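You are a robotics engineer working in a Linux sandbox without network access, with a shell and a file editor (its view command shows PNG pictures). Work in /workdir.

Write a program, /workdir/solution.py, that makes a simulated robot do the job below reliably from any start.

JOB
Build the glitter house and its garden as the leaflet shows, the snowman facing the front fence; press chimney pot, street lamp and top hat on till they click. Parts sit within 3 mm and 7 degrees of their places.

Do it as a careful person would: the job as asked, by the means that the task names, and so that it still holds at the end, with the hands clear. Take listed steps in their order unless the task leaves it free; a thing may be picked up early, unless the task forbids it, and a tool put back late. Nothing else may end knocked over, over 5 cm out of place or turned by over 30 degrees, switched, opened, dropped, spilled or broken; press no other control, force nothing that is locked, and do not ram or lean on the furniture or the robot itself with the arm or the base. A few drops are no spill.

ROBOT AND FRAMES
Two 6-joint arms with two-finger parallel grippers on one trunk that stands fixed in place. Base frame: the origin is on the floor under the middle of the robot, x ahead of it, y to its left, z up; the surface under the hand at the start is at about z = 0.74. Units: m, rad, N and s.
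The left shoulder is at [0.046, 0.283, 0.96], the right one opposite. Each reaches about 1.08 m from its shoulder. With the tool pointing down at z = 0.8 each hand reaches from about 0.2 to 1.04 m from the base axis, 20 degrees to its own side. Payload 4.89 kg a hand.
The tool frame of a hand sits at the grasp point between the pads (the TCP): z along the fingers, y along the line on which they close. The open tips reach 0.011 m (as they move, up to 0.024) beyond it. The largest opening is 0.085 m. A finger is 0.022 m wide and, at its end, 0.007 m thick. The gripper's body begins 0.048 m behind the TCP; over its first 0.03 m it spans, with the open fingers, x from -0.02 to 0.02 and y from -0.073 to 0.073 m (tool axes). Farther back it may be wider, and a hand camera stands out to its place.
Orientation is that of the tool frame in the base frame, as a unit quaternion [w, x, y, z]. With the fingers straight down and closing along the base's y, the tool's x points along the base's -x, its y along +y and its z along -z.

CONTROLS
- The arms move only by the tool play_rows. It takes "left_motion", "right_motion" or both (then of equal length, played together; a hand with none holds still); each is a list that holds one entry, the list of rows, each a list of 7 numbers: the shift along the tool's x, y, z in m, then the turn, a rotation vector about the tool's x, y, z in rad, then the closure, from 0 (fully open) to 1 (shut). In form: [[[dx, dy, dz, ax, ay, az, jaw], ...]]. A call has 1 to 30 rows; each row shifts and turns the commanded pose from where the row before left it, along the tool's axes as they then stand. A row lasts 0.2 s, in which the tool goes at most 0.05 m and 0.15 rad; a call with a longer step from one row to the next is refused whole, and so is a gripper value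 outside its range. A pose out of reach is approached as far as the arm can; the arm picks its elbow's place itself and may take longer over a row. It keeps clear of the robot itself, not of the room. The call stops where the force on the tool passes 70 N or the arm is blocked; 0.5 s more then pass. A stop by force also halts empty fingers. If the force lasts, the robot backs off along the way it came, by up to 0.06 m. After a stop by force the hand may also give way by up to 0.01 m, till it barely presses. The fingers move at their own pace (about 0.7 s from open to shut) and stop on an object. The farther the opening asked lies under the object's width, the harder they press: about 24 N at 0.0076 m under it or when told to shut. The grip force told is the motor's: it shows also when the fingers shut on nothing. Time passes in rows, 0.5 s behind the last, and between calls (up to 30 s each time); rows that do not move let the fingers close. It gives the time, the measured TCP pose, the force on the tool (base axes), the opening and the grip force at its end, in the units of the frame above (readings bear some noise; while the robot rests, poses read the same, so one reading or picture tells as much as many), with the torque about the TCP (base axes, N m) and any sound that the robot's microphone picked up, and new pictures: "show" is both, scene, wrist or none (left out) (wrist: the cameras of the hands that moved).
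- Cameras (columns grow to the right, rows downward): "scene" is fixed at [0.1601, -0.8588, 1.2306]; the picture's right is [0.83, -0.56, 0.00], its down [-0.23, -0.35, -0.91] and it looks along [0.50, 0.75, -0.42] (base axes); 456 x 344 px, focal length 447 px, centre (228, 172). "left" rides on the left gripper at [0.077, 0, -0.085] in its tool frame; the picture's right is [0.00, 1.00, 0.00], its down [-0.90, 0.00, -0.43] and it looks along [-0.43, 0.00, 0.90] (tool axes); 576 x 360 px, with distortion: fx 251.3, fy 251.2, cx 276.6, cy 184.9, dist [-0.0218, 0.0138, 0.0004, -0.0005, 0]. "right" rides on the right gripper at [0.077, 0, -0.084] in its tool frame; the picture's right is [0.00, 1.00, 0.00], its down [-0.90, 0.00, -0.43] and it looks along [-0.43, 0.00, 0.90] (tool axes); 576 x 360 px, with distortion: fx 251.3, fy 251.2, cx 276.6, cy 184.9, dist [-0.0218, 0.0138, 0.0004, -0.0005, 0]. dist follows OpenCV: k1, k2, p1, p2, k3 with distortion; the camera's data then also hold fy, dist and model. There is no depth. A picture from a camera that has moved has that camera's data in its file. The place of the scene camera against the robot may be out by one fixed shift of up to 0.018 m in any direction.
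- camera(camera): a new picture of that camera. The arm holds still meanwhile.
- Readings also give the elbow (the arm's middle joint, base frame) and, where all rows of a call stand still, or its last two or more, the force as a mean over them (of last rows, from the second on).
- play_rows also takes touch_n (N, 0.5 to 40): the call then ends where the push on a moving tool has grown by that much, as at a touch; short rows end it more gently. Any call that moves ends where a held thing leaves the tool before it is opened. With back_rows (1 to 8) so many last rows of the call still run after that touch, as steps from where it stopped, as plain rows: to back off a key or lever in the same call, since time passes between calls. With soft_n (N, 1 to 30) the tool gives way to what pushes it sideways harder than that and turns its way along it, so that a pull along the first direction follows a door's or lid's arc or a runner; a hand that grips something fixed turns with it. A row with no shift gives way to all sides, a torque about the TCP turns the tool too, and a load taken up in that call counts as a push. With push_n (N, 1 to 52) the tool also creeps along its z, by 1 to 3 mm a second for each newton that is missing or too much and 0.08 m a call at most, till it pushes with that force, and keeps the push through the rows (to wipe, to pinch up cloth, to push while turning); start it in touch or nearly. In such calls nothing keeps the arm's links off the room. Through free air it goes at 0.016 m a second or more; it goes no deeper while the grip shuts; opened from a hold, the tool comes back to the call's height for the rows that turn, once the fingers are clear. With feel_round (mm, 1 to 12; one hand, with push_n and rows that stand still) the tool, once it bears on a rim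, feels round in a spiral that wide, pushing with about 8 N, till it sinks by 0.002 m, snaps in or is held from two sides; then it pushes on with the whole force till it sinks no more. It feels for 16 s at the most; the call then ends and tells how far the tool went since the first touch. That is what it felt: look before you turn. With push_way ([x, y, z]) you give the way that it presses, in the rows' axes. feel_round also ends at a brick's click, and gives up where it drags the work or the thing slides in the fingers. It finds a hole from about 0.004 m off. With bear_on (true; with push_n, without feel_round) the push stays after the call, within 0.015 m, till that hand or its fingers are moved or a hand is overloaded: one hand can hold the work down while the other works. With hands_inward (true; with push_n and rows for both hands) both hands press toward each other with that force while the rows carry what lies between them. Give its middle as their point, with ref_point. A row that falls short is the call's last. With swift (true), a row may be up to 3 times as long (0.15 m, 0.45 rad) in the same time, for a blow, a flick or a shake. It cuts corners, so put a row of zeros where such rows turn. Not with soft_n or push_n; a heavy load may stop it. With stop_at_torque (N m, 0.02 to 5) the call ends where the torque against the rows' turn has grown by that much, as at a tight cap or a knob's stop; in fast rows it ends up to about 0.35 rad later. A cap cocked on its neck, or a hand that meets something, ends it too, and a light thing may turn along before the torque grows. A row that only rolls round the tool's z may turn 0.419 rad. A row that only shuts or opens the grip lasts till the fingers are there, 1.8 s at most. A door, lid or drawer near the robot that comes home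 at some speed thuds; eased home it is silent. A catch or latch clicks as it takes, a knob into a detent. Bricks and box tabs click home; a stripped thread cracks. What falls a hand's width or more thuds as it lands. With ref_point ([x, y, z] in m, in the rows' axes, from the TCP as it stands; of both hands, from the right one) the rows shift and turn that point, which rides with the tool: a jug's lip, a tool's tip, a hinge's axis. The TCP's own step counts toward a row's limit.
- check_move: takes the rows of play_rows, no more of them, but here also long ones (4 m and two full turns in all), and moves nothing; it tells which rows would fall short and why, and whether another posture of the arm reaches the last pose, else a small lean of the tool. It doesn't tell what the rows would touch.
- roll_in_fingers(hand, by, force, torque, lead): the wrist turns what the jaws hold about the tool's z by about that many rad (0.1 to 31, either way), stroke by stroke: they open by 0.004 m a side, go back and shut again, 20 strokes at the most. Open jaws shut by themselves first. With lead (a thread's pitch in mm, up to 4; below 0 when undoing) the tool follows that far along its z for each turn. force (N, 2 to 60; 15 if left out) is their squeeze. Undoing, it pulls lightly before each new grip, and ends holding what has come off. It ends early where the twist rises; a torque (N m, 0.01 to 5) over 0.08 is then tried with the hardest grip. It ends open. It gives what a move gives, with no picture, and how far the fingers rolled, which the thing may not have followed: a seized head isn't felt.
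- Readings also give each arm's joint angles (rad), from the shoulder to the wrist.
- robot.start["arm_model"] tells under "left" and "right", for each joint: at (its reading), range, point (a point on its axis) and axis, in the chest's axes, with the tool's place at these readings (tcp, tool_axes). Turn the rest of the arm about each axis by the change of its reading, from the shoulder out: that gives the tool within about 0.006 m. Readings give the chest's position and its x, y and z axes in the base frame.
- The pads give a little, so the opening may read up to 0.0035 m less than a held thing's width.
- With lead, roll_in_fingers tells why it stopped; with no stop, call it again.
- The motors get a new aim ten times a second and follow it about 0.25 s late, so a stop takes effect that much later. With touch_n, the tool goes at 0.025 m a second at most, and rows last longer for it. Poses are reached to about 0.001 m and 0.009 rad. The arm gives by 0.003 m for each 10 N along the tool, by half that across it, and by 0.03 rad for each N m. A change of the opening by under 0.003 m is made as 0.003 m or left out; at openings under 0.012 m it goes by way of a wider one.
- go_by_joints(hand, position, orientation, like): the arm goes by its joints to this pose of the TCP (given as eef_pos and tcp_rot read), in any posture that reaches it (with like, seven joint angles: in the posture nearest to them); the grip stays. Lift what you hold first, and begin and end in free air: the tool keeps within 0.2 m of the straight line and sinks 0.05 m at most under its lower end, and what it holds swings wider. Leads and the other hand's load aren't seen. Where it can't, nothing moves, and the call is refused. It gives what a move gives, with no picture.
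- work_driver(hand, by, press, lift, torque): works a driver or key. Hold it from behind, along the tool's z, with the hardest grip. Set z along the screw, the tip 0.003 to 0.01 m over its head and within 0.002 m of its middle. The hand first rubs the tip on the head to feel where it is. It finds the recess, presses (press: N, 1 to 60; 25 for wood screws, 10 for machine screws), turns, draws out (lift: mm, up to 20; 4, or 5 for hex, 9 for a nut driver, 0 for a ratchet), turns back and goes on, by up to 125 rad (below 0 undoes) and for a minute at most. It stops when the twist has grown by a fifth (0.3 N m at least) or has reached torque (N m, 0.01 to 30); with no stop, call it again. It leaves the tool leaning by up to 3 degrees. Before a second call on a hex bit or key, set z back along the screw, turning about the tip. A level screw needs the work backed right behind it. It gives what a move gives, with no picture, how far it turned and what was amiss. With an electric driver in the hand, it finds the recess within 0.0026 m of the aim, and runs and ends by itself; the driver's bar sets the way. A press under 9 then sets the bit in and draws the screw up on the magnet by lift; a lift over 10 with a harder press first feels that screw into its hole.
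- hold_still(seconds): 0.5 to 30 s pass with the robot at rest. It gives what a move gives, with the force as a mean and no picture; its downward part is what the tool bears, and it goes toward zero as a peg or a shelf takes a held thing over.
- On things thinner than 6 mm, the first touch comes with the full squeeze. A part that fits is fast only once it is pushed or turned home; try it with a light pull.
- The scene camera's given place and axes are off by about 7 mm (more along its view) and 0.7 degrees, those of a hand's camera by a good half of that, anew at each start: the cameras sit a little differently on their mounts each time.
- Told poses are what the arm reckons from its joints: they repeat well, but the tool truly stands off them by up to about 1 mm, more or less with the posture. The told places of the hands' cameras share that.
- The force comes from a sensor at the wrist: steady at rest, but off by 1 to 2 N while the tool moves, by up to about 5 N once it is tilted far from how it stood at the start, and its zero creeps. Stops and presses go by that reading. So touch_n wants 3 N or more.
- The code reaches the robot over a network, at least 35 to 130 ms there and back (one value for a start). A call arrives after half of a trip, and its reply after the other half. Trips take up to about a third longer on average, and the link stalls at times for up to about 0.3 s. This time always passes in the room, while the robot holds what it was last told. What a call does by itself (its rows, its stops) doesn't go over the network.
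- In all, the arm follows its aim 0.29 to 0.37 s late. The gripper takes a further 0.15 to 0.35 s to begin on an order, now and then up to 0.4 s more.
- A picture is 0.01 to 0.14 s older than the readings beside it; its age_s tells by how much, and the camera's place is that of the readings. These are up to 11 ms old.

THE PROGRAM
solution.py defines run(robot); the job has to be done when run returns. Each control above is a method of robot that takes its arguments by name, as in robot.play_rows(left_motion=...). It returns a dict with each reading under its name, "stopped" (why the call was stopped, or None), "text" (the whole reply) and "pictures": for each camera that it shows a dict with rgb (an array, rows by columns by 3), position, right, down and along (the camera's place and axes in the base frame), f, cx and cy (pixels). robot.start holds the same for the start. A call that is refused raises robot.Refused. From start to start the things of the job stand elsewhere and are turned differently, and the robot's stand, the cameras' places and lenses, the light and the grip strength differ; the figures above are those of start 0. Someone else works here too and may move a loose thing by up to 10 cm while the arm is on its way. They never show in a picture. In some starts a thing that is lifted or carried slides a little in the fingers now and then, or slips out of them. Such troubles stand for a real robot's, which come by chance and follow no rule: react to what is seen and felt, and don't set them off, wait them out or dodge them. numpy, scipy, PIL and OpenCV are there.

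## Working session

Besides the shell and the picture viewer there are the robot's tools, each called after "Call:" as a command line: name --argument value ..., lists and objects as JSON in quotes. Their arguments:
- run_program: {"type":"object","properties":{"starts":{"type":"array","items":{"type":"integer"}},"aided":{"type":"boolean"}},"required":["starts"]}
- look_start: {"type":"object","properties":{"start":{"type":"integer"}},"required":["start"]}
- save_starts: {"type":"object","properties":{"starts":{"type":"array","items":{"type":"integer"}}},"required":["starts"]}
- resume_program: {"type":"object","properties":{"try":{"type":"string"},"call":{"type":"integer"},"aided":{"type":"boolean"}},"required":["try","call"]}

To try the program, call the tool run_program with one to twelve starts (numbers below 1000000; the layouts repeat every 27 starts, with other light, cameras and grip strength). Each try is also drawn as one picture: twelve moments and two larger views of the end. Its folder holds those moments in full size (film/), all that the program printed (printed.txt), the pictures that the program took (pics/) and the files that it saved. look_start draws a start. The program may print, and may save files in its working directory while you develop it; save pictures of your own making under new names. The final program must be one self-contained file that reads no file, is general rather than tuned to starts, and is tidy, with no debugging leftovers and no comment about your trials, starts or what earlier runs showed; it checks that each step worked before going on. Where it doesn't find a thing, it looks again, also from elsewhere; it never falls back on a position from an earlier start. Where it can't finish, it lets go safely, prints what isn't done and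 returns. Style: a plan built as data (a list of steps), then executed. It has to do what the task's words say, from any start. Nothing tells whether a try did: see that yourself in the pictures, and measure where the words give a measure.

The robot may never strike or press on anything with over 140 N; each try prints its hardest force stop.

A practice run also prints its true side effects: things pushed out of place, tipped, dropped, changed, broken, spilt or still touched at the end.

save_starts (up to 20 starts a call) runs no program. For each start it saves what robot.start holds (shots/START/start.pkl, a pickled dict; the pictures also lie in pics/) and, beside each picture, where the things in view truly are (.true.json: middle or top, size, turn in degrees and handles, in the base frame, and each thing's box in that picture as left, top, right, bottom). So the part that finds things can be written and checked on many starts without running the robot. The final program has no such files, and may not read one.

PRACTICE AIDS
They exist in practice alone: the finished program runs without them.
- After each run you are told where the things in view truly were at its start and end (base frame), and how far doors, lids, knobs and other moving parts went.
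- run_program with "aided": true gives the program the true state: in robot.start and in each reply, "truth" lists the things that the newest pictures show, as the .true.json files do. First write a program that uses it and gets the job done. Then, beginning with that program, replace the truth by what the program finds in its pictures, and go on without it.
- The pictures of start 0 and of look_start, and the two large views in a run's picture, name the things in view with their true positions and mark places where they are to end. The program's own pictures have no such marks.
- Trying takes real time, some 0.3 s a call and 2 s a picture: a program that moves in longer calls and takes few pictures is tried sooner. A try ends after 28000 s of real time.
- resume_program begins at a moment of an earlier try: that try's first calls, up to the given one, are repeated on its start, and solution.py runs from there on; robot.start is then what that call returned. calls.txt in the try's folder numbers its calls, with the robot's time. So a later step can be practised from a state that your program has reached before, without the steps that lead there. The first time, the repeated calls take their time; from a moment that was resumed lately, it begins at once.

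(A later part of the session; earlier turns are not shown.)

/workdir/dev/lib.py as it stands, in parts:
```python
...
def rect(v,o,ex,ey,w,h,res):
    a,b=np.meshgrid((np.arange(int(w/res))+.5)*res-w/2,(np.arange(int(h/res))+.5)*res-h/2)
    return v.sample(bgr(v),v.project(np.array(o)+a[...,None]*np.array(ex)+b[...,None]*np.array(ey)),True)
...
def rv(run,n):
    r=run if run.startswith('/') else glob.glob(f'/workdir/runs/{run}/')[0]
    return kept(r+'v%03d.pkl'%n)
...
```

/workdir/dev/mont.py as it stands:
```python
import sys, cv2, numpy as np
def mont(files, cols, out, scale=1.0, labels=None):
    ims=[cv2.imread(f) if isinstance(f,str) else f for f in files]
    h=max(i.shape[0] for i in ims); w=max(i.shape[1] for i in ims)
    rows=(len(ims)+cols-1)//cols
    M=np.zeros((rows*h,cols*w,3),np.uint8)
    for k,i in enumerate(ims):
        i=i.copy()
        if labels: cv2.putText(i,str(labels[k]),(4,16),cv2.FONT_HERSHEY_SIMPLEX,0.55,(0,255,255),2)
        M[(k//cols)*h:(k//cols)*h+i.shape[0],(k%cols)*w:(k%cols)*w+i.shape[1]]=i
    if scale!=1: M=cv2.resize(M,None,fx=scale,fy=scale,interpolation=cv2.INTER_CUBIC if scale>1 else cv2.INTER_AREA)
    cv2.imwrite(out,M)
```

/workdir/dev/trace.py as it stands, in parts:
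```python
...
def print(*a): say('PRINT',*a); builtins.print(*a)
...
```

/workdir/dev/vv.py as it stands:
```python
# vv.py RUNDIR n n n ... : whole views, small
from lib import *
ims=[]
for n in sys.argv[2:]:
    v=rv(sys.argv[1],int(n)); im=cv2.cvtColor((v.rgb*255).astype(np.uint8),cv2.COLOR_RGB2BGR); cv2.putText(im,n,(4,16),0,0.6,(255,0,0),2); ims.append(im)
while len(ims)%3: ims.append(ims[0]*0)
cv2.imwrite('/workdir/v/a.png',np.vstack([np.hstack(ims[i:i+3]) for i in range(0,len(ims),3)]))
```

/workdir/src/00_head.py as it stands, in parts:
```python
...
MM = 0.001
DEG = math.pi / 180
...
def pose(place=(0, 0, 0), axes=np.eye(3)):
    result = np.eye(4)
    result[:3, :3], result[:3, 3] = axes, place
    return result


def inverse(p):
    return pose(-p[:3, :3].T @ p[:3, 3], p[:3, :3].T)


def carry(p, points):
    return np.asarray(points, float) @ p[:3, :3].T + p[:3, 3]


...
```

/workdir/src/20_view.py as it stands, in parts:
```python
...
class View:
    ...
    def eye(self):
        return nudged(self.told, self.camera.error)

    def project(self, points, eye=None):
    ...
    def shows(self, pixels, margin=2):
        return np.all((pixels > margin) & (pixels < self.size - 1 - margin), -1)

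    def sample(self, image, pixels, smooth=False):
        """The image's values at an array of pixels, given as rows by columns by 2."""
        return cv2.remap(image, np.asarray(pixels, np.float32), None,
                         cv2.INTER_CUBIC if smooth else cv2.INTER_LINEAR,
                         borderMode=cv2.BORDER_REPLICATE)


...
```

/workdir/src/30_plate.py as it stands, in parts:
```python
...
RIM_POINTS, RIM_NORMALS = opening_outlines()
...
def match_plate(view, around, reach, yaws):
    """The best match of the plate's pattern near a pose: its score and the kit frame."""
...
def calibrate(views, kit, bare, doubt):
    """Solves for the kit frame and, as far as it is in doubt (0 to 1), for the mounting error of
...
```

```bash
cd /workdir; cat src/20_view.py src/40_relief.py src/60_plan.py
```

```text
# ---------------------------------------------------------------------------- pictures

class Camera:
    """What has been learnt about one camera: its mounting error and its colour cast."""

    def __init__(self):
        self.error = np.zeros(6)
        self.white = None


class View:
    """One picture with its geometry, and the pose and opening of the hand that took it."""

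    def __init__(self, picture, camera, base, tool, gap):
        self.camera, self.tool, self.gap = camera, tool, gap
        self.rgb = np.asarray(picture["rgb"], np.float32) / 255
        self.soft = cv2.GaussianBlur(self.rgb, (0, 0), 0.7)
        u, _, vt = np.linalg.svd(np.array([picture[k] for k in ("right", "down", "along")]).T)
        self.told = base @ pose(picture["position"], u @ vt)
        self.focal = np.array([picture["f"], picture.get("fy", picture["f"])])
        self.centre = np.array([picture["cx"], picture["cy"]])
        self.dist = np.array(picture.get("dist", [0] * 5), float)
        self.size = np.array(self.rgb.shape[1::-1])
        self.cache = {}

    @property
    def eye(self):
        return nudged(self.told, self.camera.error)

    def project(self, points, eye=None):
        local = carry(inverse(self.eye if eye is None else eye), points)
        depth = np.maximum(local[..., 2], 1e-3)
        x, y = np.clip(local[..., 0] / depth, -3, 3), np.clip(local[..., 1] / depth, -3, 3)
        k1, k2, p1, p2, k3 = self.dist
        r = x * x + y * y
        gain = 1 + r * (k1 + r * (k2 + r * k3))
        bent = np.stack([x * gain + 2 * p1 * x * y + p2 * (r + 2 * x * x),
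                         y * gain + 2 * p2 * x * y + p1 * (r + 2 * y * y)], -1)
        return bent * self.focal + self.centre

    def rays(self, pixels):
        flat = ((np.asarray(pixels, float) - self.centre) / self.focal).reshape(-1, 1, 2)
        flat = cv2.undistortPoints(flat, np.eye(3), self.dist).reshape(-1, 2)
        return np.c_[flat, np.ones(len(flat))] @ self.eye[:3, :3].T

    def shows(self, pixels, margin=2):
        return np.all((pixels > margin) & (pixels < self.size - 1 - margin), -1)

    def sample(self, image, pixels, smooth=False):
        """The image's values at an array of pixels, given as rows by columns by 2."""
        return cv2.remap(image, np.asarray(pixels, np.float32), None,
                         cv2.INTER_CUBIC if smooth else cv2.INTER_LINEAR,
                         borderMode=cv2.BORDER_REPLICATE)


def flat_grid(frame, xs, ys, z=0.0):
    x, y = np.meshgrid(xs, ys, indexing="ij")
    return carry(frame, np.stack([x, y, np.full_like(x, z)], -1))


def peak_offsets(response, steps, best):
    """Where along the steps each row's best peak lies, how high it is, and whether it is inside."""
    inner = np.clip(best, 1, len(steps) - 2)
    a, b, c = (response[np.arange(len(best)), inner + k] for k in (-1, 0, 1))
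    fine = np.clip(0.5 * (a - c) / np.minimum(a - 2 * b + c, -1e-9), -1, 1)
    return steps[inner] + fine * (steps[1] - steps[0]), b, best == inner


def image_normals(view, points, tangents, outward):
    """Pixels of points on an outline, and the outline's outward normals in the picture."""
    pixels = view.project(points)
    along = unit(view.project(points + tangents * 1e-4) - pixels)
    normals = np.c_[along[:, 1], -along[:, 0]]
    side = np.sum((view.project(points + outward * 1e-4) - pixels) * normals, 1)
    return pixels, normals * np.sign(side)[:, None]


# ---------------------------------------------------------------------------- room to move

MAP_CORNER, MAP_SIZE = np.array([-240, -640]), np.array([560, 1240])
MOST_ROOM = 12


def map_cells(points):
    return np.clip(np.rint(points[..., :2] / MM).astype(int) - MAP_CORNER, 0, MAP_SIZE - 1)


def painted(heights, bodies):
    """A map of heights, one cell to the millimetre, with the bodies added."""
    heights = heights.copy()
    for body, piece in ((body, piece) for body in bodies for piece in body.pieces):
        corners = carry(body.frame, piece.corners)
        (x0, y0), (x1, y1) = map_cells(corners.min(0)), map_cells(corners.max(0)) + 1
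        spots = (np.mgrid[x0:x1, y0:y1].reshape(2, -1).T + MAP_CORNER) * MM
        sky = corners.mean(0) + 1000 * UP
        depth = first_hits([piece], body.frame, sky, np.c_[spots, np.zeros(len(spots))] - sky)[1]
        window = heights[x0:x1, y0:y1]
        window[:] = np.maximum(window, (sky[2] * (1 - depth)).reshape(window.shape))
    return heights


@functools.lru_cache(None)
def bare_heights():
    return painted(np.full(MAP_SIZE, -0.5, np.float32), FIXTURES)


def afloat(kind, frame):
    """The pose, raised where it would have the part slightly sunk into the bench."""
    points = carry(frame, CORNERS[kind])
    sunk = np.max(bare_heights()[tuple(map_cells(points).T)] - points[:, 2])
    return raised(frame, sunk) if 0 < sunk < 3.5 * MM else frame


class Relief:
    """The bench as seen from above, filled up to a level, and the same grown by one millimetre
    after another."""

    def __init__(self, parts, level=-1):
        self.parts, self.heights = parts, np.maximum(painted(bare_heights(), parts), np.float32(level))
        self.layers = np.empty((MOST_ROOM, *MAP_SIZE), np.float16)
        grown = self.heights + np.float32(MM)
        for i in range(MOST_ROOM):
            kernel = cv2.getStructuringElement(cv2.MORPH_CROSS if i % 2 else cv2.MORPH_RECT, (3, 3))
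            self.layers[i] = grown = cv2.dilate(grown, kernel) + np.float32(0.25 * MM)

    def depth(self, points, layer=None):
        """How far the points lie under the relief."""
        x, y = np.moveaxis(map_cells(points), -1, 0)
        return (self.heights if layer is None else self.layers[layer])[x, y] - points[..., 2]

    def room(self, points):
        """How many whole millimetres each set of points stays clear, on any vertical way."""
        room = np.full(points.shape[:-1], MOST_ROOM)
        near = self.depth(points, -1) > 0
        x, y = map_cells(points[near]).T
        room[near] = np.sum(self.layers[:, x, y] < points[near][:, 2], 0)
        return room.min(-1)

    def bears(self, kind, frame):
        """Whether the part could be resting there: over the table, on or against something."""
        middle = middle_of(kind, frame)
        sunk = bare_heights()[tuple(map_cells(middle))] - middle[2]
        return (-0.2 < sunk < 4 * MM and lowest(kind, frame) > (TABLE - 6) * MM
                and self.depth(carry(frame, part_skin(kind)), 2).max() > -5 * MM)

    def lift(self, tools, skin):
        """By how much the tool poses have to rise for the skin to pass over everything."""
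        return max(0.0, self.depth(carry_all(tools, skin), -1).max() + 10 * MM)

    def free_spots(self, count):
        """Places on the board, at the side of the loose parts, that are far from anything."""
        bare = abs(self.heights - BOARD * MM) < MM
        bare[:, map_cells(np.zeros(3))[1]:] = False
        edge, tall = (cv2.distanceTransform(mask.astype(np.uint8), cv2.DIST_L2, 5)
                      for mask in (bare, self.heights < 3 * MM))
        openness = np.minimum(edge, 30) + np.minimum(tall, 80) * (edge > 18)
        for _ in range(count):
            x, y = np.unravel_index(openness.argmax(), openness.shape)
            if edge[x, y] > 18:
                yield np.array([*(MAP_CORNER + (x, y)), BOARD]) * MM
            cv2.circle(openness, (int(y), int(x)), 45, 0, -1)


# ---------------------------------------------------------------------------- planning the moves

Berth = namedtuple("Berth", "cost tool opening")
Move = namedtuple("Move", "cost width held take leave")
NO_BERTH = Berth(math.inf, None, None)
NO_MOVE = Move(math.inf, None, None, None, None)
MOST_COST, DEAD_END = 14, 9
PICK_MARGINS, PLACE_MARGINS = (3, 4, 6, 9), (3, 5, 8)

# Somewhere to take a part to, with a guess at what it will cost to go on from there.
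Stop = namedtuple("Stop", "cost frame fit aside", defaults=((0, 0),))


@functools.lru_cache(None)
def grips(kind):
    """The ways to hold a part: their costs, widths (mm) and tool poses in the part's frame."""
    found = []
    for rank, (width, ways, half, bottom, top) in enumerate(HOLDS[kind]):
        patch = lattice((-half, bottom), (half, top), 1).reshape(-1, 2)
        step, most = (2, 130) if half < 5 else (5, 50)
        stances = [pose(axes=yawed(way * DEG)) for way in ways]
        if ways is ENDS:
            most, stances = 0, [pose(MIDDLES[kind], turn([way * DEG, 0, 0])) for way in ways]
        for pitch in range(-most, most + 1, 10):
            axes = tool_axes(0, pitch * DEG)
            across, along = (patch @ axes[::2, ::2]).T
            sideways = 1.5 * step * np.arange(-12, 13) + across.mean()
            for x, tip in itertools.product(sideways, np.arange(along.max() + 6, along.min(), -step)):
                touched = (abs(across - x) < PAD_HALF / MM - 2) & (along < tip - 1) & (along > tip - 30)
                if touched.sum() < 4:
                    continue
                spread = math.sqrt(12 * (across[touched].var() + along[touched].var()))
                cost = (0.3 * rank + (6 / spread) ** 2 + ((across[touched].mean() - x) / 20) ** 2
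                        + (patch[touched, 0].mean() / 35) ** 2 + (tip - along[touched].max() > 8) * 0.1)
                tool = pose(axes @ [x * MM, 0, tip * MM - tip_reach(width * MM)], axes)
                found += [(cost, width, stance @ tool) for stance in stances]
    return [np.array(column) for column in zip(*found)]


@functools.lru_cache(None)
def grips_cleanly(kind, index):
    """Whether the hand touches the part only where this grip means it to."""
    _, widths, tools = grips(kind)
    skin = carry(tools[index], hand_skin(int(widths[index]) + 4))
    plays = (-2, 2) if kind == "street lamp" and abs(tools[index][2, 1]) < 0.5 else (0,)
    return clearance(skin, [Body(SHAPES[kind], pose(UP * play * MM)) for play in plays], 2 * MM) > 1.2 * MM


def felt_depth(kind, frame):
    """How much deeper than by sight alone the fingers get beside the part by feeling for the floor.
    Only a flat part that lies on its face needs that."""
    return 2 * MM if kind in PANELS and abs(frame[2, 0]) > 0.8 else 0


def by_edges(kind, held):
    """Whether a part at this pose in the tool frame is a flat one that is held by its edges."""
    return kind in PANELS and abs(held[1, 1]) > 0.5


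def stance_costs(tools):
    """Prefers an upright hand whose jaws close level."""
    lean = np.arccos(np.clip(-tools[..., 2, 2], -1, 1)) / DEG
    cost = 0.4 * (lean / 60) ** 2 + 3 * tools[..., 2, 1] ** 2
    return np.where((lean < 68) & (abs(tools[..., 2, 1]) < 0.4), cost, math.inf)


def best_berth(hand, reliefs, tools, width, margins):
    """Of some tool poses, the one that leaves most room for the jaws: when they are opened by one
    of the margins in the first relief, and when they are closed to the width in the second."""
    costs = stance_costs(tools)
    tools, costs, options = tools[np.isfinite(costs)], costs[np.isfinite(costs)], []
    closed = reliefs[1].room(carry_all(tools, hand_skin(width)))
    tools, costs, closed = tools[closed > 0], costs[closed > 0], closed[closed > 0]
    for opening in {min(width + 2 * margin, whole_mm(FULL_GAP)) for margin in margins}:
        skin = hand_skin(opening) + UP * (tip_reach(width * MM) - tip_reach(opening * MM))
        rooms = np.minimum(reliefs[0].room(carry_all(tools, skin)), closed + 1)
        options += [Berth(cost + 4 / room ** 2 + 0.002 * (opening - width) + hand.strain(tool),
                          tool, opening * MM) for tool, cost, room in zip(tools, costs, rooms) if room]
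    options.sort(key=lambda berth: berth.cost)
    return next((berth for berth in options if hand.reaches(berth.tool)), NO_BERTH)


class Stand:
    """A part at one place in the relief of the others, with the room that each grip has there.
    The jaws may stand askew by some degrees, and then turn the part as they close."""

    def __init__(self, hand, kind, frame, others, margins, skews=(0,)):
        frame = raised(frame, felt_depth(kind, frame) * (margins is PICK_MARGINS))
        self.hand, self.kind, self.margins = hand, kind, margins
        self.relief, self.rest = Relief([*others.parts, Body(SHAPES[kind], frame)]), others
        frames = [equivalents(kind, spun_about(frame, middle_of(kind, frame), UP * skew * DEG))
                  for skew in skews]
        self.tools = np.vstack(frames)[None] @ grips(kind)[2][:, None]
        self.least_costs = stance_costs(self.tools).min(1) + 0.1
        self.berths = {}

    def berth(self, index):
        if index not in self.berths:
            self.berths[index] = best_berth(self.hand, (self.relief, self.rest), self.tools[index],
                                            int(grips(self.kind)[1][index]), self.margins)
        return self.berths[index]


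def cheapest_move(source, target, limit, whim):
    """The cheapest grip under the limit that suits both stands; whim stirs the choice a little."""
    costs, widths, tools = grips(source.kind)
    costs = costs + whim * np.random.default_rng().random(len(costs))
    bounds = costs + source.least_costs + target.least_costs
    best = NO_MOVE._replace(cost=limit)
    for index in np.argsort(bounds):
        if bounds[index] >= best.cost:
            break
        if grips_cleanly(source.kind, index):
            cost = costs[index] + source.berth(index).cost
            if cost + target.least_costs[index] < best.cost > cost + target.berth(index).cost:
                best = Move(cost + target.berth(index).cost, widths[index] * MM, inverse(tools[index]),
                            source.berth(index), target.berth(index))
    return best if best.take else NO_MOVE


def best_move(source, target, limit, whim):
    """The cheapest move under the limit whose ends the robot confirms to be in reach."""
    while True:
        move = cheapest_move(source, target, limit, whim)
        if not move.take or all(source.hand.confirms(end.tool) for end in (move.take, move.leave)):
            return move
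        source.berths, target.berths = {}, {}


def best_route(source, stops, whim):
    """The stop that costs least in all, and the move to it. Where a flat part would be laid down,
    the move that takes it on from there is worked out too."""
    def stand(frame, margins):
        return Stand(source.hand, source.kind, frame, source.rest, margins)

    ends = [(stop.cost, stand(stop.frame, PLACE_MARGINS)) for stop in stops
            if source.kind in PANELS and stop.fit is SLOT]
    limit, best = math.inf, (None, NO_MOVE)
    for stop in stops:
        if limit - stop.cost > 1:
            target = stand(raised(stop.frame, stop.fit.spare * MM), PLACE_MARGINS)
            move, extra = best_move(source, target, min(limit - stop.cost, MOST_COST), whim), 0
            if move.take and ends and stop.fit is REST:
                rest, extra = stand(stop.frame, PICK_MARGINS), DEAD_END
                for cost, end in ends:
                    head = (cost > 0) * 1.5 - 2
                    extra = min(extra, head + best_move(rest, end, extra - head, 0).cost)
            if move.cost + stop.cost + max(extra, 0) < limit:
                limit, best = move.cost + stop.cost + max(extra, 0) - 0.2, (stop, move)
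    return best


def pushes(hand, kind, frame, others):
    """Level strokes of the shut fingers that push the part some way over free ground: their costs,
    first tool poses and ways."""
    middle, points = middle_of(kind, frame), carry(frame, part_skin(kind))
    relief = Relief([*others.parts, Body(SHAPES[kind], frame)])
    foot = 0.8 * points[points[:, 2] < middle[2]] + 0.2 * middle
    stances = [pose(axes=tool_axes(yaw * DEG, tilt * DEG)) @ pose(-UP * tip_reach(0))
               for yaw in range(0, 360, 30) for tilt in (0, 20, -20)]
    for angle, aside in itertools.product(range(0, 360, 30), np.array([0, 6, -6]) * MM):
        way, across = yawed(angle * DEG).T[:2]
        free = list(itertools.takewhile(
            lambda far: others.depth(foot + far * way).max() < 0 and (middle + far * way)[0] > -0.1,
            np.arange(5, 51, 5) * MM))
        along, beside = (points - middle) @ way, (points - middle) @ across - aside
        behind = along.min() - 17 * MM
        for stance in stances if len(free) > 2 else ():
            tool = shifted(stance, middle + behind * way + aside * across)
            skin = carry(tool, hand_skin(0))
            path = skin + np.arange(0, free[-1] - behind, 6 * MM)[:, None, None] * way
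            rise = max(relief.depth(skin, 1).max(), others.depth(path, 1).max())
            met = (abs(beside) < 6 * MM) & (points[:, 2] > skin[:, 2].min() + rise + MM)
            if met.sum() > 3 and hand.reaches(raised(tool, rise)):
                cost = stance_costs(tool) + hand.strain(tool) + 10 * (rise + abs(aside) - free[-1])
                yield cost, raised(tool, rise), way * (min(along[met].min(), 0) + free[-1] - behind)


def viewpoints(hand, kind, frame, others, level):
    """Two tool poses over a level that show much of the part from well apart; the snowman from
    its front."""
    relief, rest = Relief([*others, Body(SHAPES[kind], frame)], level), Relief(others)
    middle, points = middle_of(kind, frame), carry(frame, part_skin(kind))
    nearest = 0.125 + 1.6 * np.linalg.norm(points - middle, axis=1).max()
    options = []
    for yaw, tilt in itertools.product(range(-140, 141, 20), (5, 25, 38)):
        for distance in nearest + np.arange(0, 0.2, 0.025):
            tool = viewing(middle, yaw * DEG, tilt * DEG, distance)
            if not relief.lift([tool], hand_skin(whole_mm(hand.gap))):
                way = unit(carry(tool, LENS) - middle)
                lines = points[:, None] + np.outer(np.arange(0.012, 0.14, 0.004), way)
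                seen = points[np.all(rest.depth(lines) < 0, 1) & (points[:, 2] > BOARD * MM)]
                area = len(np.unique(np.rint(np.cross(seen, way) / (6 * MM)), axis=0))
                if kind == "snowman":
                    area *= 0.1 + max(0, -way @ frame[:3, 0])
                options.append((area / distance * (1 - hand.strain(tool)), way, tool))
                break
    options = [option for option in options if hand.reaches(option[2])]
    pairs = itertools.combinations(options, 2)
    best = max(pairs, key=lambda p: p[0][0] * p[1][0] * angle_between(p[0][1], p[1][1]) ** 2,
               default=())
    return sorted((tool for _, _, tool in best), key=lambda tool: abs(tool - hand.aim).sum())
```

```bash
cd /workdir/dev; ./py vv.py 031_start1016 310 315 318 496 501 504; grep -a "fence" ../runs/031_start1016/printed.txt | head; ls ../runs/031_start1016 | grep -v pkl
```

```text
FAILED right fence
FAILED side fence
Not done: tall tree, back tree, right fence, side fence
calls.txt
film
film.png
log.txt
pics
printed.txt
solution.py
```

View /workdir/v/a.png

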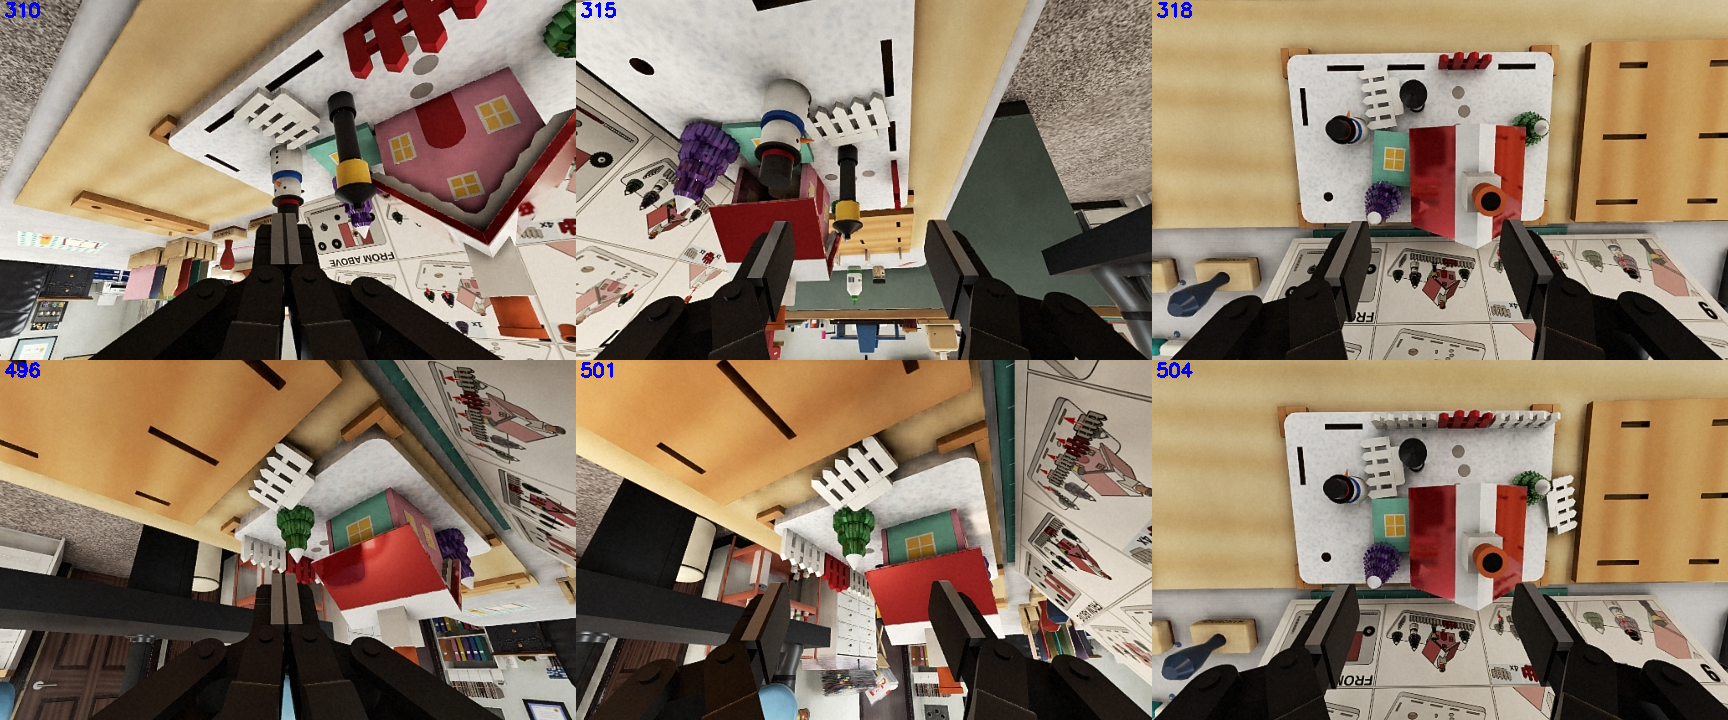

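```bash
cd /workdir/dev; tail -8 lib.py; cat > t4.py <<'E'
from lib import *
ims=[]
for run,n in (('031_start1012',3),('031_start1016',318),('030_start30',3)):
    v=rv(run,n)
    im=rect(v,(0,0,0),(0,-1,0),(-1,0,0),0.32,0.22,0.0005)
    for y in (-140,-130,120,130): cv2.line(im,(int((0.16-y*MM)/0.0005),0),(int((0.16-y*MM)/0.0005),30),(0,0,255),1)
    for x in (-80,90): cv2.line(im,(0,int((0.11-x*MM)/0.0005)),(30,int((0.11-x*MM)/0.0005)),(0,0,255),1)
    ims.append(im); print(v.eye[:3,3])
cv2.imwrite('/workdir/v/a.png',np.hstack(ims))
E
./py t4.py
```

```text
        h=b.hands[s]; h.work_in(inverse(base)); h.camera.error,h.camera.white,h.aim,h.jaw=err,white,aim,jaw
    s=[p for p in PLAN if p.name==step][0]; b.hand=b.hands[s.side]
    return b,s
def short(f): return '%s t%.0f y%.0f'%(np.round(f[:3,3]*1000,1),tilt_of(f)/DEG,heading(f)/DEG)
def desc(m):
    if not m.take: return 'NONE'
    def e(b): return '%.1f/l%d/o%d'%(b.cost,angle_between(b.tool[:3,2],-UP)/DEG,b.opening*1000-m.width*1000)
    return '%.1f(%s>%s)'%(m.cost,e(m.take),e(m.leave))
[0.004 0.    0.229]
[ 0.006 -0.002  0.26 ]
[0.005 0.001 0.228]
```

View /workdir/v/a.png

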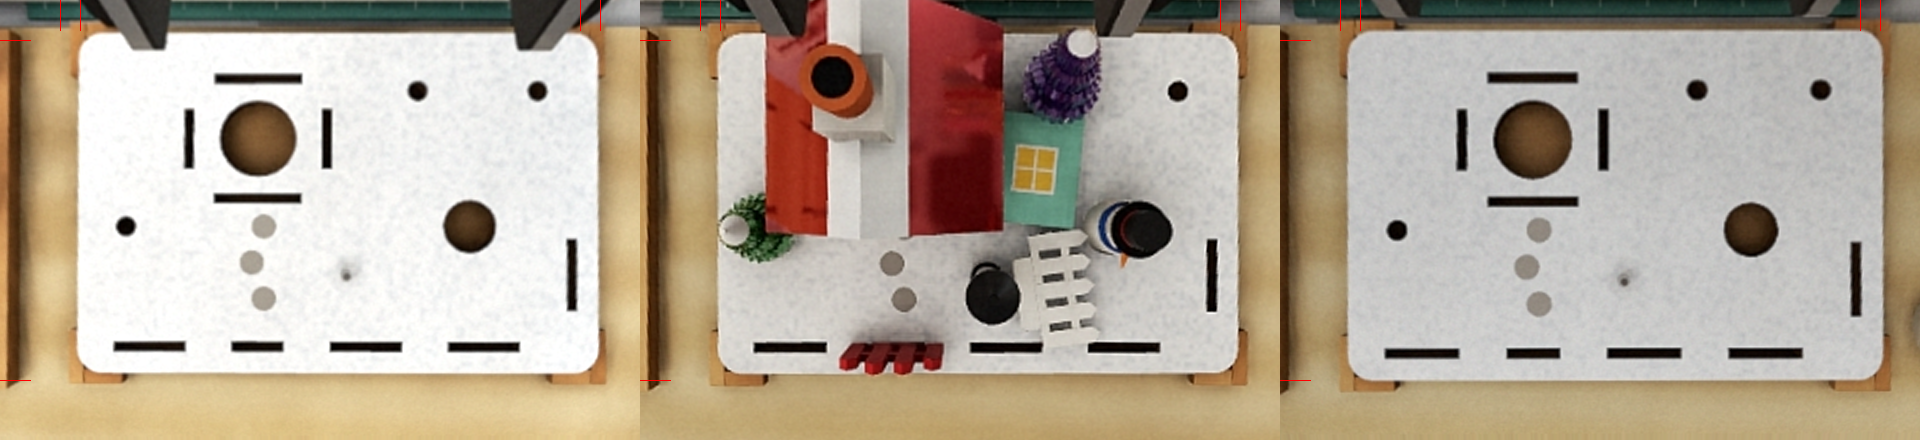

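```bash
cd /workdir/dev; sed -n '/^def rv/,/^def short/p' lib.py; cat > t5.py <<'E'
from lib import *
def calviews(run,first):
    vs=[rv(run,first+i) for i in range(4)]
    return vs
res=[]
for s in (1012,1013,1014,1019,1020,1022):
    run='031_start%d'%s
    vs=calviews(run,2); cam=vs[0].camera
    for v in vs: v.camera=cam
    cam.error=np.zeros(6)
    kit,share=calibrate(vs,max([match_plate(v,pose(),0.2,np.arange(-6,7,2)*DEG) for v in vs],key=lambda m:m[0])[1],[np.ones(len(RIM_POINTS),bool)]*4,1)
    out=[]
    for name,pts,nrm in (('x-',[(-77,y) for y in np.linspace(-100,80,12)],(1,0)),('x+',[(93,y) for y in np.linspace(-100,80,12)],(-1,0)),('y-',[(x,-140) for x in np.linspace(-40,60,12)],(0,1)),('y+',[(x,120) for x in np.linspace(-40,60,12)],(0,-1))):
        row=[]
        for v in vs:
            t=np.arange(-6,6,0.1); P=carry(kit,np.array([[(x+nrm[0]*a,y+nrm[1]*a,0) for a in t] for x,y in pts])*MM)
            px=v.project(P); ok=v.shows(px).all(1)
            if ok.sum()<3: row.append(np.nan); continue
            val=v.sample(cv2.GaussianBlur(v.rgb.min(2)**2.2,(0,0),0.6),px,True)[ok]
            row.append(np.median(t[np.gradient(cv2.GaussianBlur(val,(9,1),0),axis=1).argmax(1)]))
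        out.append(name+str(np.round(row,1)))
    print(s,'%.2f'%share,*out)
    if s==1012:
        print([np.round(carry(inverse(kit),v.eye[:3,3])*1000) for v in vs])
        im=rect(vs[1],carry(kit,[0.008,-0.01,-0.004]),kit[:3,:3]@(0,-1,0),kit[:3,:3]@(-1,0,0),0.32,0.22,0.0003)
        for y in range(-160,150,10): cv2.line(im,(int((0.15-y*MM)/0.0003),0),(int((0.15-y*MM)/0.0003),733),(0,0,255) if y%50==0 else (255,0,0),1)
        for x in range(-100,120,10): cv2.line(im,(0,int((0.118-x*MM)/0.0003)),(1066,int((0.118-x*MM)/0.0003)),(0,0,255) if x%50==0 else (255,0,0),1)
        cv2.imwrite('/workdir/v/a.png',im)
E
./py t5.py
```

```text
def rv(run,n):
    r=run if run.startswith('/') else glob.glob(f'/workdir/runs/{run}/')[0]
    return kept(r+'v%03d.pkl'%n)
def bodies_of(v,without=None): return FIXTURES+[Body(SHAPES[KIND_OF[n]],f) for n,f in v.other['where'].items() if n!=without]
class Rob:
    def check_move(s,**k): return {'text':'every row is in reach'}
def restore(run,step):
    st=pickle.load(open(f'/workdir/runs/{run}/state_{step.replace(" ","_")}.pkl','rb'))
    rob=Rob(); rob.start=pickle.load(open('/workdir/shots/%d/start.pkl'%(int(run.split('start')[1])%27),'rb')); rob.start.update(st.get('start',{}))
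    b=Builder(rob); b.where,b.done=st['where'],st['done']
    for s,(base,err,white,aim,jaw) in st['hands'].items():
        h=b.hands[s]; h.work_in(inverse(base)); h.camera.error,h.camera.white,h.aim,h.jaw=err,white,aim,jaw
    s=[p for p in PLAN if p.name==step][0]; b.hand=b.hands[s.side]
    return b,s
def short(f): return '%s t%.0f y%.0f'%(np.round(f[:3,3]*1000,1),tilt_of(f)/DEG,heading(f)/DEG)
1012 1.00 x-[-0.2  0.1 -0.2 -0.2] x+[-0.2 -0.   0.7  0.2] y-[ nan -0.3  0.4 -0.1] y+[-0.2  0.1  0.1  nan]
[array([-21.,  -8., 230.]), array([  2.,  -1., 229.]), array([-139.,    0.,  192.]), array([-14.,  59., 220.])]
1013 1.00 x-[-0.  -0.  -0.1  0.1] x+[ 0.1 -0.  -0.4 -0.1] y-[ nan -0.1 -0.2  0. ] y+[-0.2 -0.3  0.   nan]
1014 1.00 x-[-0.2  0.  -0.1 -0. ] x+[-0.2 -0.2  0.1 -0.3] y-[ nan -0.2 -0.3 -0.3] y+[-0.1 -0.  -0.1  nan]
1019 1.00 x-[ 0.1 -0.  -0.2  0.1] x+[-0.2  0.2 -0.1 -0. ] y-[ nan -0.1 -0.1 -0.4] y+[ 0.1  0.1 -0.3  nan]
1020 1.00 x-[ 0.1 -0.1 -0.2  0.1] x+[-0.1 -0.2  0.2 -0.1] y-[ nan -0.1  0.1  0.1] y+[-0.1  0.3 -0.1  nan]
1022 1.00 x-[ 0.1  0.1 -0.1 -0.2] x+[-0.   0.  -0.3 -0. ] y-[ nan  0.3 -0.2 -0.1] y+[ 0.2 -0.2 -0.3  nan]
```

View /workdir/v/a.png

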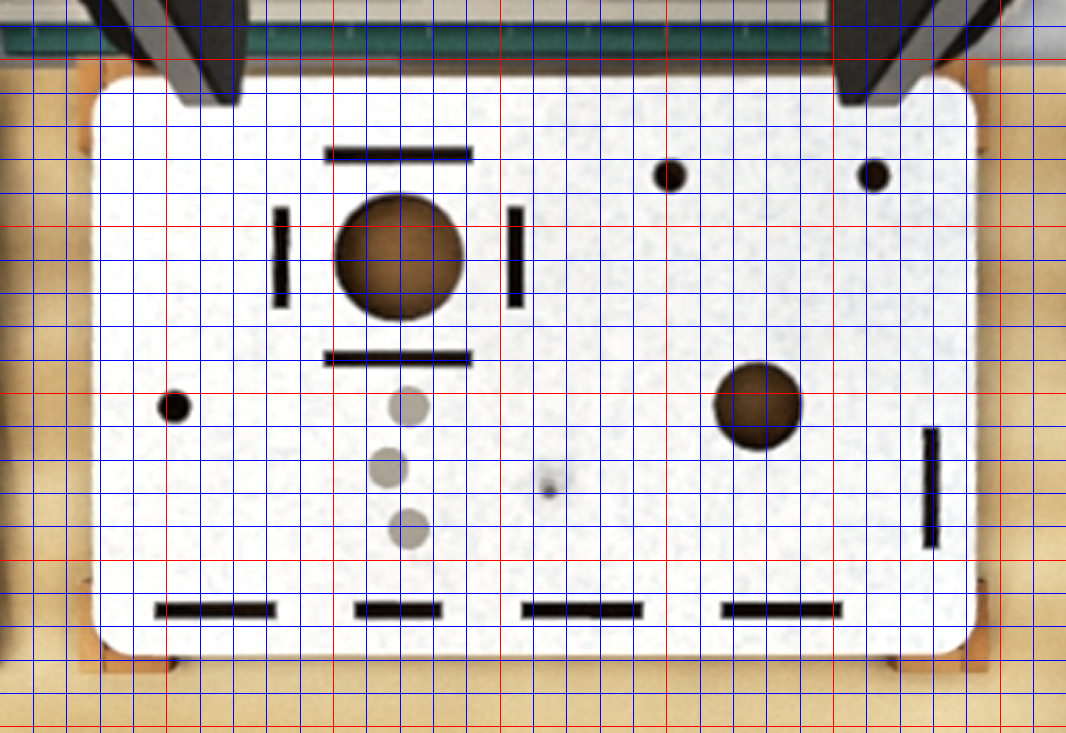

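```bash
cd /workdir; diff -r src bak/src_031 && echo same; cat dev/ed.py dev/build.sh; cat src/35_parts.py
```

```text
same
def sub(f,a,b,n=1):
    f=f if f.startswith('/') else [x for x in __import__('glob').glob('/workdir/src/'+f+'*')][0]
    s=open(f).read(); assert a in s,(f,a); open(f,'w').write(s.replace(a,b) if n==0 else s.replace(a,b,n))
def between(f,a,b,new):
    f=f if f.startswith('/') else [x for x in __import__('glob').glob('/workdir/src/'+f+'*')][0]
    s=open(f).read(); i=s.index(a); j=s.index(b,i) if b else len(s); open(f,'w').write(s[:i]+new+s[j:])
#!/bin/bash
cd /workdir; cat src/[0-9]*.py "$@" > solution.py; python3 -m py_compile solution.py


# ---------------------------------------------------------------------------- seeing the parts

# Ranges of hue (degrees), saturation and brightness (1 is the plate's), and how telling each is.
COLOURS = {
    "green": ((70, 140), (0.3, 1), (0.08, 0.7), 1),
    "purple": ((250, 335), (0.22, 1), (0.08, 0.7), 1),
    "red": ((-14, 9), (0.33, 1), (0.2, 2), 1),
    "crimson": ((-14, 10), (0.72, 1), (0.15, 0.8), 1),
    "clay": ((12, 24), (0.6, 1), (0.22, 2), 1),
    "umber": ((-10, 11), (0.75, 1), (0, 0.4), 0.7),
    "blue": ((200, 265), (0.2, 1), (0.12, 0.8), 1.5),
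    "yellow": ((40, 60), (0.62, 1), (0.45, 2), 1.5),
    "amber": ((33, 44), (0.64, 1), (0.5, 2), 2),
    "pink": ((-28, 4), (0.17, 0.58), (0.45, 2), 1),
    "mint": ((95, 175), (0.15, 0.6), (0.35, 2), 1),
    "black": ((0, 360), (0, 0.42), (0, 0.33), 1),
    "white": ((0, 360), (0, 0.2), (0.6, 2), 0.5),
    "pale": ((0, 360), (0, 0.24), (0.3, 2), 1),
    "ivory": ((28, 58), (0.055, 0.2), (0.6, 2), 0.7),
    "cream": ((25, 58), (0.055, 0.33), (0.45, 2), 0.15),
    "wood": ((26, 35), (0.42, 0.72), (0.35, 2), 0.2),
}


def ramp(value, low, high, soft):
    """1 from low to high, and falling to 0 outside: within soft, and well before the value does."""
    return np.clip(1 + np.minimum((value - low) / min(soft, low / 2 + 1e-6), (high - value) / soft), 0, 1)


def coloured(view, colour):
    """How much each pixel looks like the colour, from 0 to 1."""
    if "hsv" not in view.cache:
        balanced = view.soft / view.camera.white.astype(np.float32)
        hue, saturation, value = cv2.split(cv2.cvtColor(balanced, cv2.COLOR_RGB2HSV))
        view.cache["hsv"] = hue, saturation * value / np.maximum(value, 0.18), value
    if colour not in view.cache:
        hue, saturation, value = view.cache["hsv"]
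        (first, last), saturations, values, _ = COLOURS[colour]
        off = abs((hue - (first + last) / 2 + 180) % 360 - 180)
        view.cache[colour] = (ramp(off, 0, (last - first) / 2, 3 + (last - first) / 10)
                              * ramp(saturation, *saturations, 0.1) * ramp(value, *values, 0.1))
    return view.cache[colour]


def strokes(image, faint):
    """The edges in an image as two maps: the cosine and sine of their doubled directions.
    Edges much stronger than faint ones all count alike."""
    x, y = (np.atleast_3d(cv2.Scharr(image, -1, *way, scale=1 / 32)) for way in ((1, 0), (0, 1)))
    xx, yy, xy = (cv2.GaussianBlur(product.mean(2), (0, 0), 0.6) for product in (x * x, y * y, x * y))
    return np.array([xx - yy, 2 * xy]) / (xx + yy + faint ** 2)


def lattice(low, high, step):
    xs, ys = (np.arange(a, b + step, step) for a, b in zip(low, high))
    return np.stack(np.meshgrid(xs, ys), -1)


class Sight:
    """A view together with how far one can see in it before a known body is in the way."""

    def __init__(self, view, bodies):
        self.view, self.eye, self.known = view, view.eye, {}
        pixels = lattice((0, 0), view.size - 2, 2)
        if "rays" not in view.cache:
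            view.cache["rays"] = view.rays(pixels.reshape(-1, 2)).reshape(*pixels.shape[:2], 3)
        self.rays = view.cache["rays"]
        hand = Body([*fingers(whole_mm(view.gap)), HOUSING[0][0]], view.tool)
        depth = np.where(np.isfinite(self.depths([hand])), 0, np.minimum(self.depths(bodies), 9))
        self.depth = cv2.erode(depth.astype(np.float32), np.ones((3, 3), np.uint8))
        self.unclaimed = 1 - self.covered([body for body in bodies if body.pieces[0].colour])

    def covered(self, bodies):
        """1 where the picture shows any of the bodies."""
        return cv2.resize(np.float32(np.isfinite(self.depths(bodies))), tuple(self.view.size))

    def depths(self, bodies):
        nearest = np.full(self.rays.shape[:2], np.inf)
        for body in bodies:
            for piece in body.pieces:
                corners = carry(body.frame, piece.corners)
                ahead = (corners - self.eye[:3, 3]) @ self.eye[:3, 2] > 0.01
                window = np.s_[:, :]
                if ahead.all():
                    pixels = self.view.project(corners) / 2
                    low, high = (np.maximum(edge, 0).astype(int)
                                 for edge in (pixels.min(0) - 3, pixels.max(0) + 4))
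                    window = np.s_[low[1]:high[1], low[0]:high[0]]
                rays = self.rays[window]
                if ahead.any() and rays.size:
                    found = first_hits([piece], body.frame, self.eye[:3, 3], rays.reshape(-1, 3))[1]
                    nearest[window] = np.minimum(nearest[window], found.reshape(rays.shape[:2]))
        return nearest

    def slotless(self):
        """1 in the picture, apart from where it shows an empty slot."""
        dark = self.view.soft.max(2) < 0.35 * self.view.camera.white.max()
        return 1 - cv2.dilate(np.float32(dark & (self.covered(MOUTHS) > 0)), np.ones((7, 7), np.uint8))

    def coloured(self, colour):
        """How much each pixel tells of the colour, given what is known to lie behind: the ink pad
        is as red as any part, and before bare wood anything pale may be the tea light."""
        if colour not in self.known:
            seen = coloured(self.view, colour)
            if colour == "red":
                seen = seen * (1 - cv2.dilate(self.covered([INK_PAD]), None, iterations=2))
            if colour in ("ivory", "cream"):
                wood = self.covered([WOOD]) * (1 - self.covered([PLATE])) * self.unclaimed
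                seen = np.maximum(seen, coloured(self.view, "pale") * cv2.erode(wood, None, iterations=2))
            self.known[colour] = seen
        return self.known[colour]

    def telltale(self, colour):
        """What gives a part of this key colour away. A pale one shows only by its many edges."""
        seen = self.coloured(colour) * (1 - self.covered([LEAFLET]))
        if colour == "pale":
            seen = np.hypot(*strokes(self.view.rgb, 0.03)) * cv2.dilate(seen, None) * self.slotless
        if colour in ("pale", "ivory"):
            seen = seen * (self.covered(FURNITURE) == 0)
        return seen * cv2.erode(self.unclaimed, None)

    def distance(self, points):
        return (points - self.eye[:3, 3]) @ self.eye[:3, 2]

    def free(self, pixels, distance):
        """Whether something at this distance would show at these pixels."""
        column, row = np.moveaxis(np.clip(np.round(pixels / 2), 0, np.array(self.depth.shape[::-1]) - 1), -1, 0)
        return self.view.shows(pixels) & (self.depth[row.astype(int), column.astype(int)] > distance - 4 * MM)

    def colours(self, kind, frame, pixels):
        """The part's colour at each pixel, or an empty string, and the part's distance there."""
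        index, depth = first_hits(SHAPES[kind], frame, self.eye[:3, 3], self.view.rays(pixels.reshape(-1, 2)))
        names = np.array([piece.colour for piece in SHAPES[kind]] + [""])
        return names[index].reshape(pixels.shape[:-1]), depth.reshape(pixels.shape[:-1])


class Template:
    """A part as one picture would show it, to be compared with that picture at many shifts."""

    def __init__(self, sight, kind, frame, shifts):
        view, middle = sight.view, middle_of(kind, frame)
        corners, distance = view.project(carry(frame, CORNERS[kind])), sight.distance(middle)
        low, high, scale = corners.min(0), corners.max(0), view.focal[0] / distance
        step = math.sqrt(np.prod(high - low)) / (24 if len(shifts) > 1 else 48)
        step = max(1.0, 1.2 * MM * scale if kind == "fence" else step)
        moves = (view.project(middle + shifts) - view.project(middle)) / step
        reach = math.ceil(abs(moves).max()) + 1
        self.sight, self.frame, self.cell, self.moves = sight, frame, step / scale, moves + reach
        self.pixels = lattice(low - (reach + 5) * step, high + (reach + 5) * step, step)
        self.inner = self.pixels[reach:-reach, reach:-reach]
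        self.names, self.depth = sight.colours(kind, frame, self.inner)
        self.body = np.float32(self.names != "")
        distance -= 20 * MM
        if len(shifts) == 1:
            distance = np.pad(np.where(self.body, self.depth, distance), reach, "edge")
        self.free = np.float32(sight.free(self.pixels, distance))
        self.share = self.summed(self.free, self.body) / (self.body.sum() + 1e-6)

    def seen(self, image):
        return self.sight.view.sample(image, self.pixels)

    def summed(self, image, mask):
        """The sum of what shows of the image under the mask, for each shift."""
        sums = cv2.matchTemplate(image * self.free, mask, cv2.TM_CCORR)
        return self.sight.view.sample(sums, self.moves[None])[0]

    def colour_match(self, colour):
        """How well one of the part's colours matches, and how much that counts."""
        own, seen = np.float32(self.names == colour), self.seen(self.sight.coloured(colour))
        around = np.maximum(cv2.dilate(own, None, iterations=5 if colour == "black" else 2), self.body) - own
        union = np.maximum(self.summed(self.free, own) + self.summed(seen, around), 0) + 0.01
        return self.summed(seen, own) / union, COLOURS[colour][3] * np.sqrt(union) * self.cell

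    def edge_match(self):
        """How well the edges of a pale flat part match, and how much of its face shows."""
        sight, view = self.sight, self.sight.view
        rays = view.rays(self.inner.reshape(-1, 2)).reshape(*self.body.shape, 3)
        hits = sight.eye[:3, 3] + rays * np.minimum(self.depth, 9)[..., None]
        face = self.body * (abs(carry(inverse(self.frame), hits)[..., 0]) > 2.45 * MM)
        drawn = strokes(cv2.GaussianBlur(self.body + face, (0, 0), 0.6), 0.25)
        found = strokes(self.seen(view.soft), 0.015) * self.seen(sight.slotless)
        fit = sum(map(self.summed, found, drawn)) / (self.summed(self.free, np.hypot(*drawn)) + 1)
        area = np.maximum(self.summed(self.free, face), 0)
        paleness = self.summed(self.seen(coloured(view, "pale")), face) / (area + 1)
        return 2 * fit * np.minimum(1, 1.3 * paleness), area * self.cell ** 2


def likeness(sights, kind, frame, shifts=np.zeros((1, 3)), only=None):
    """How well the pictures match the part, and what share of it shows, for each shift."""
    middle, nothing = middle_of(kind, frame), np.zeros(len(shifts))
    templates = [Template(sight, kind, frame, shifts) for sight in sights
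                 if sight.distance(middle) > 0.06 and sight.view.shows(sight.view.project(middle), -20)]
    if kind == "fence" and not only:
        doubt, matches = (20 * MM) ** 2, [one.edge_match() for one in templates]
    else:
        colours = [only] if only else {piece.colour for piece in SHAPES[kind]}
        doubt, matches = 1e-9, [one.colour_match(colour) for one in templates for colour in colours]
    weight = sum((weight for _, weight in matches), nothing)
    score = sum((fit * weight for fit, weight in matches), nothing)
    share = np.mean([one.share for one in templates] or [nothing], 0)
    return score / (weight + doubt), share * weight / (weight + doubt)


def outline(sight, kind, frame):
    """Visible points where the part's colours end: in its own frame, with normals and colours."""
    view, found = sight.view, []
    for piece in SHAPES[kind]:
        corners = view.project(carry(frame, piece.corners))
        ring = cv2.convexHull(corners.astype(np.float32), returnPoints=False)[:, 0]
        ring = np.r_[ring, ring[0]]
        sides = np.diff(corners[ring], axis=0)
        ends = np.r_[0, np.cumsum(np.linalg.norm(sides, axis=1))]
        at = np.linspace(0, ends[-1], int(np.clip(ends[-1] / 2.5, 8, 120)), endpoint=False) + 0.01
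        points = np.stack([np.interp(at, ends, values) for values in piece.corners[ring].T], 1)
        along = unit(sides[np.minimum(np.searchsorted(ends, at), len(sides)) - 1])
        found.append((points, np.c_[along[:, 1], -along[:, 0]], np.full(len(at), piece.colour)))
    points, normals, names = map(np.concatenate, zip(*found))
    places = carry(frame, points)
    pixels = view.project(places)
    (inside, outside), (depth, _) = sight.colours(kind, frame, np.stack([pixels - 0.3 * normals, pixels + 1.2 * normals]))
    good = ((inside == names) & (outside != names) & sight.free(pixels, sight.distance(places))
            & (depth > sight.distance(places) - 8 * MM) & view.shows(pixels, 4))
    return points[good], normals[good], names[good]


def edges(sight, kind, frame, reach):
    """Looks for the part's outline: its points, their pixels, normals and weights."""
    view = sight.view
    points, normals, names = outline(sight, kind, frame)
    pixels = view.project(carry(frame, points))
    if not len(points):
        return points, pixels, normals, np.zeros(0)
    steps = np.arange(-reach - 2, reach + 2.01, 0.5)
    lines = pixels[:, None] + normals[:, None] * steps[:, None]
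    values = view.sample(view.soft, lines, smooth=True)
    slope = np.linalg.norm(values[:, 5:-3] - values[:, 3:-5], axis=2)
    own = np.zeros(lines.shape[:2])
    for colour in np.unique(names):
        own[names == colour] = view.sample(sight.coloured(colour), lines[names == colour])
    drop = (own[:, :-8] + own[:, 2:-6] - own[:, 6:-2] - own[:, 8:]) / 2
    peaks = slope >= cv2.dilate(slope, np.ones((1, 3), np.uint8))
    merit = peaks * np.minimum(slope, 0.15) * (0.2 + np.maximum(drop, -0.2)) / (1 + (steps[4:-4] / reach) ** 2)
    best = merit.argmax(1)
    offset, _, inner = peak_offsets(slope, steps[4:-4], best)
    weights = np.clip(merit[np.arange(len(best)), best] / 0.05 - 0.05, 0, 1) * inner
    return points, pixels + normals * offset[:, None], normals, weights


def refine(sights, kind, frame, spread, axes=np.eye(3), reaches=(6, 4, 3, 2, 2)):
    """Fits the part's outline to the pictures, starting from a pose that is trusted as far as
    the spread says (three shifts and three turns, in the given axes).

    Returns the pose and the share of the outline that was found.
    """
    middle = carry(frame, MIDDLES[kind])

    def moved(state):
        change = state * spread
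        return shifted(spun_about(frame, middle, axes @ change[3:]), axes @ change[:3])

    def misses(state):
        at = moved(state)
        return np.concatenate([np.sum((sight.view.project(carry(at, points), sight.eye) - pixels) * normals, 1)
                               for sight, (points, pixels, normals, _) in zip(sights, found)])

    state = np.zeros(6)
    for reach in reaches:
        found = [edges(sight, kind, moved(state), reach) for sight in sights]
        weights = np.concatenate([seen[3] for seen in found])
        if len(weights) < 8:
            return frame, 0.0
        miss = misses(state)
        rates = np.stack([misses(state + 0.01 * way) - miss for way in np.eye(6)], 1) / 0.01
        change = np.zeros(6)
        for scale in np.linspace(reach / 2, max(reach / 5, 0.5), 6):
            trust = weights / (1 + ((miss + rates @ change) / scale) ** 2) / (2 + scale) ** 2
            change = -np.linalg.solve(rates.T * trust @ rates + np.eye(6), rates.T * trust @ miss + state)
        state += change
    return moved(state), float(np.mean((abs(misses(state)) < 1) * np.minimum(weights * 3, 1)))
```

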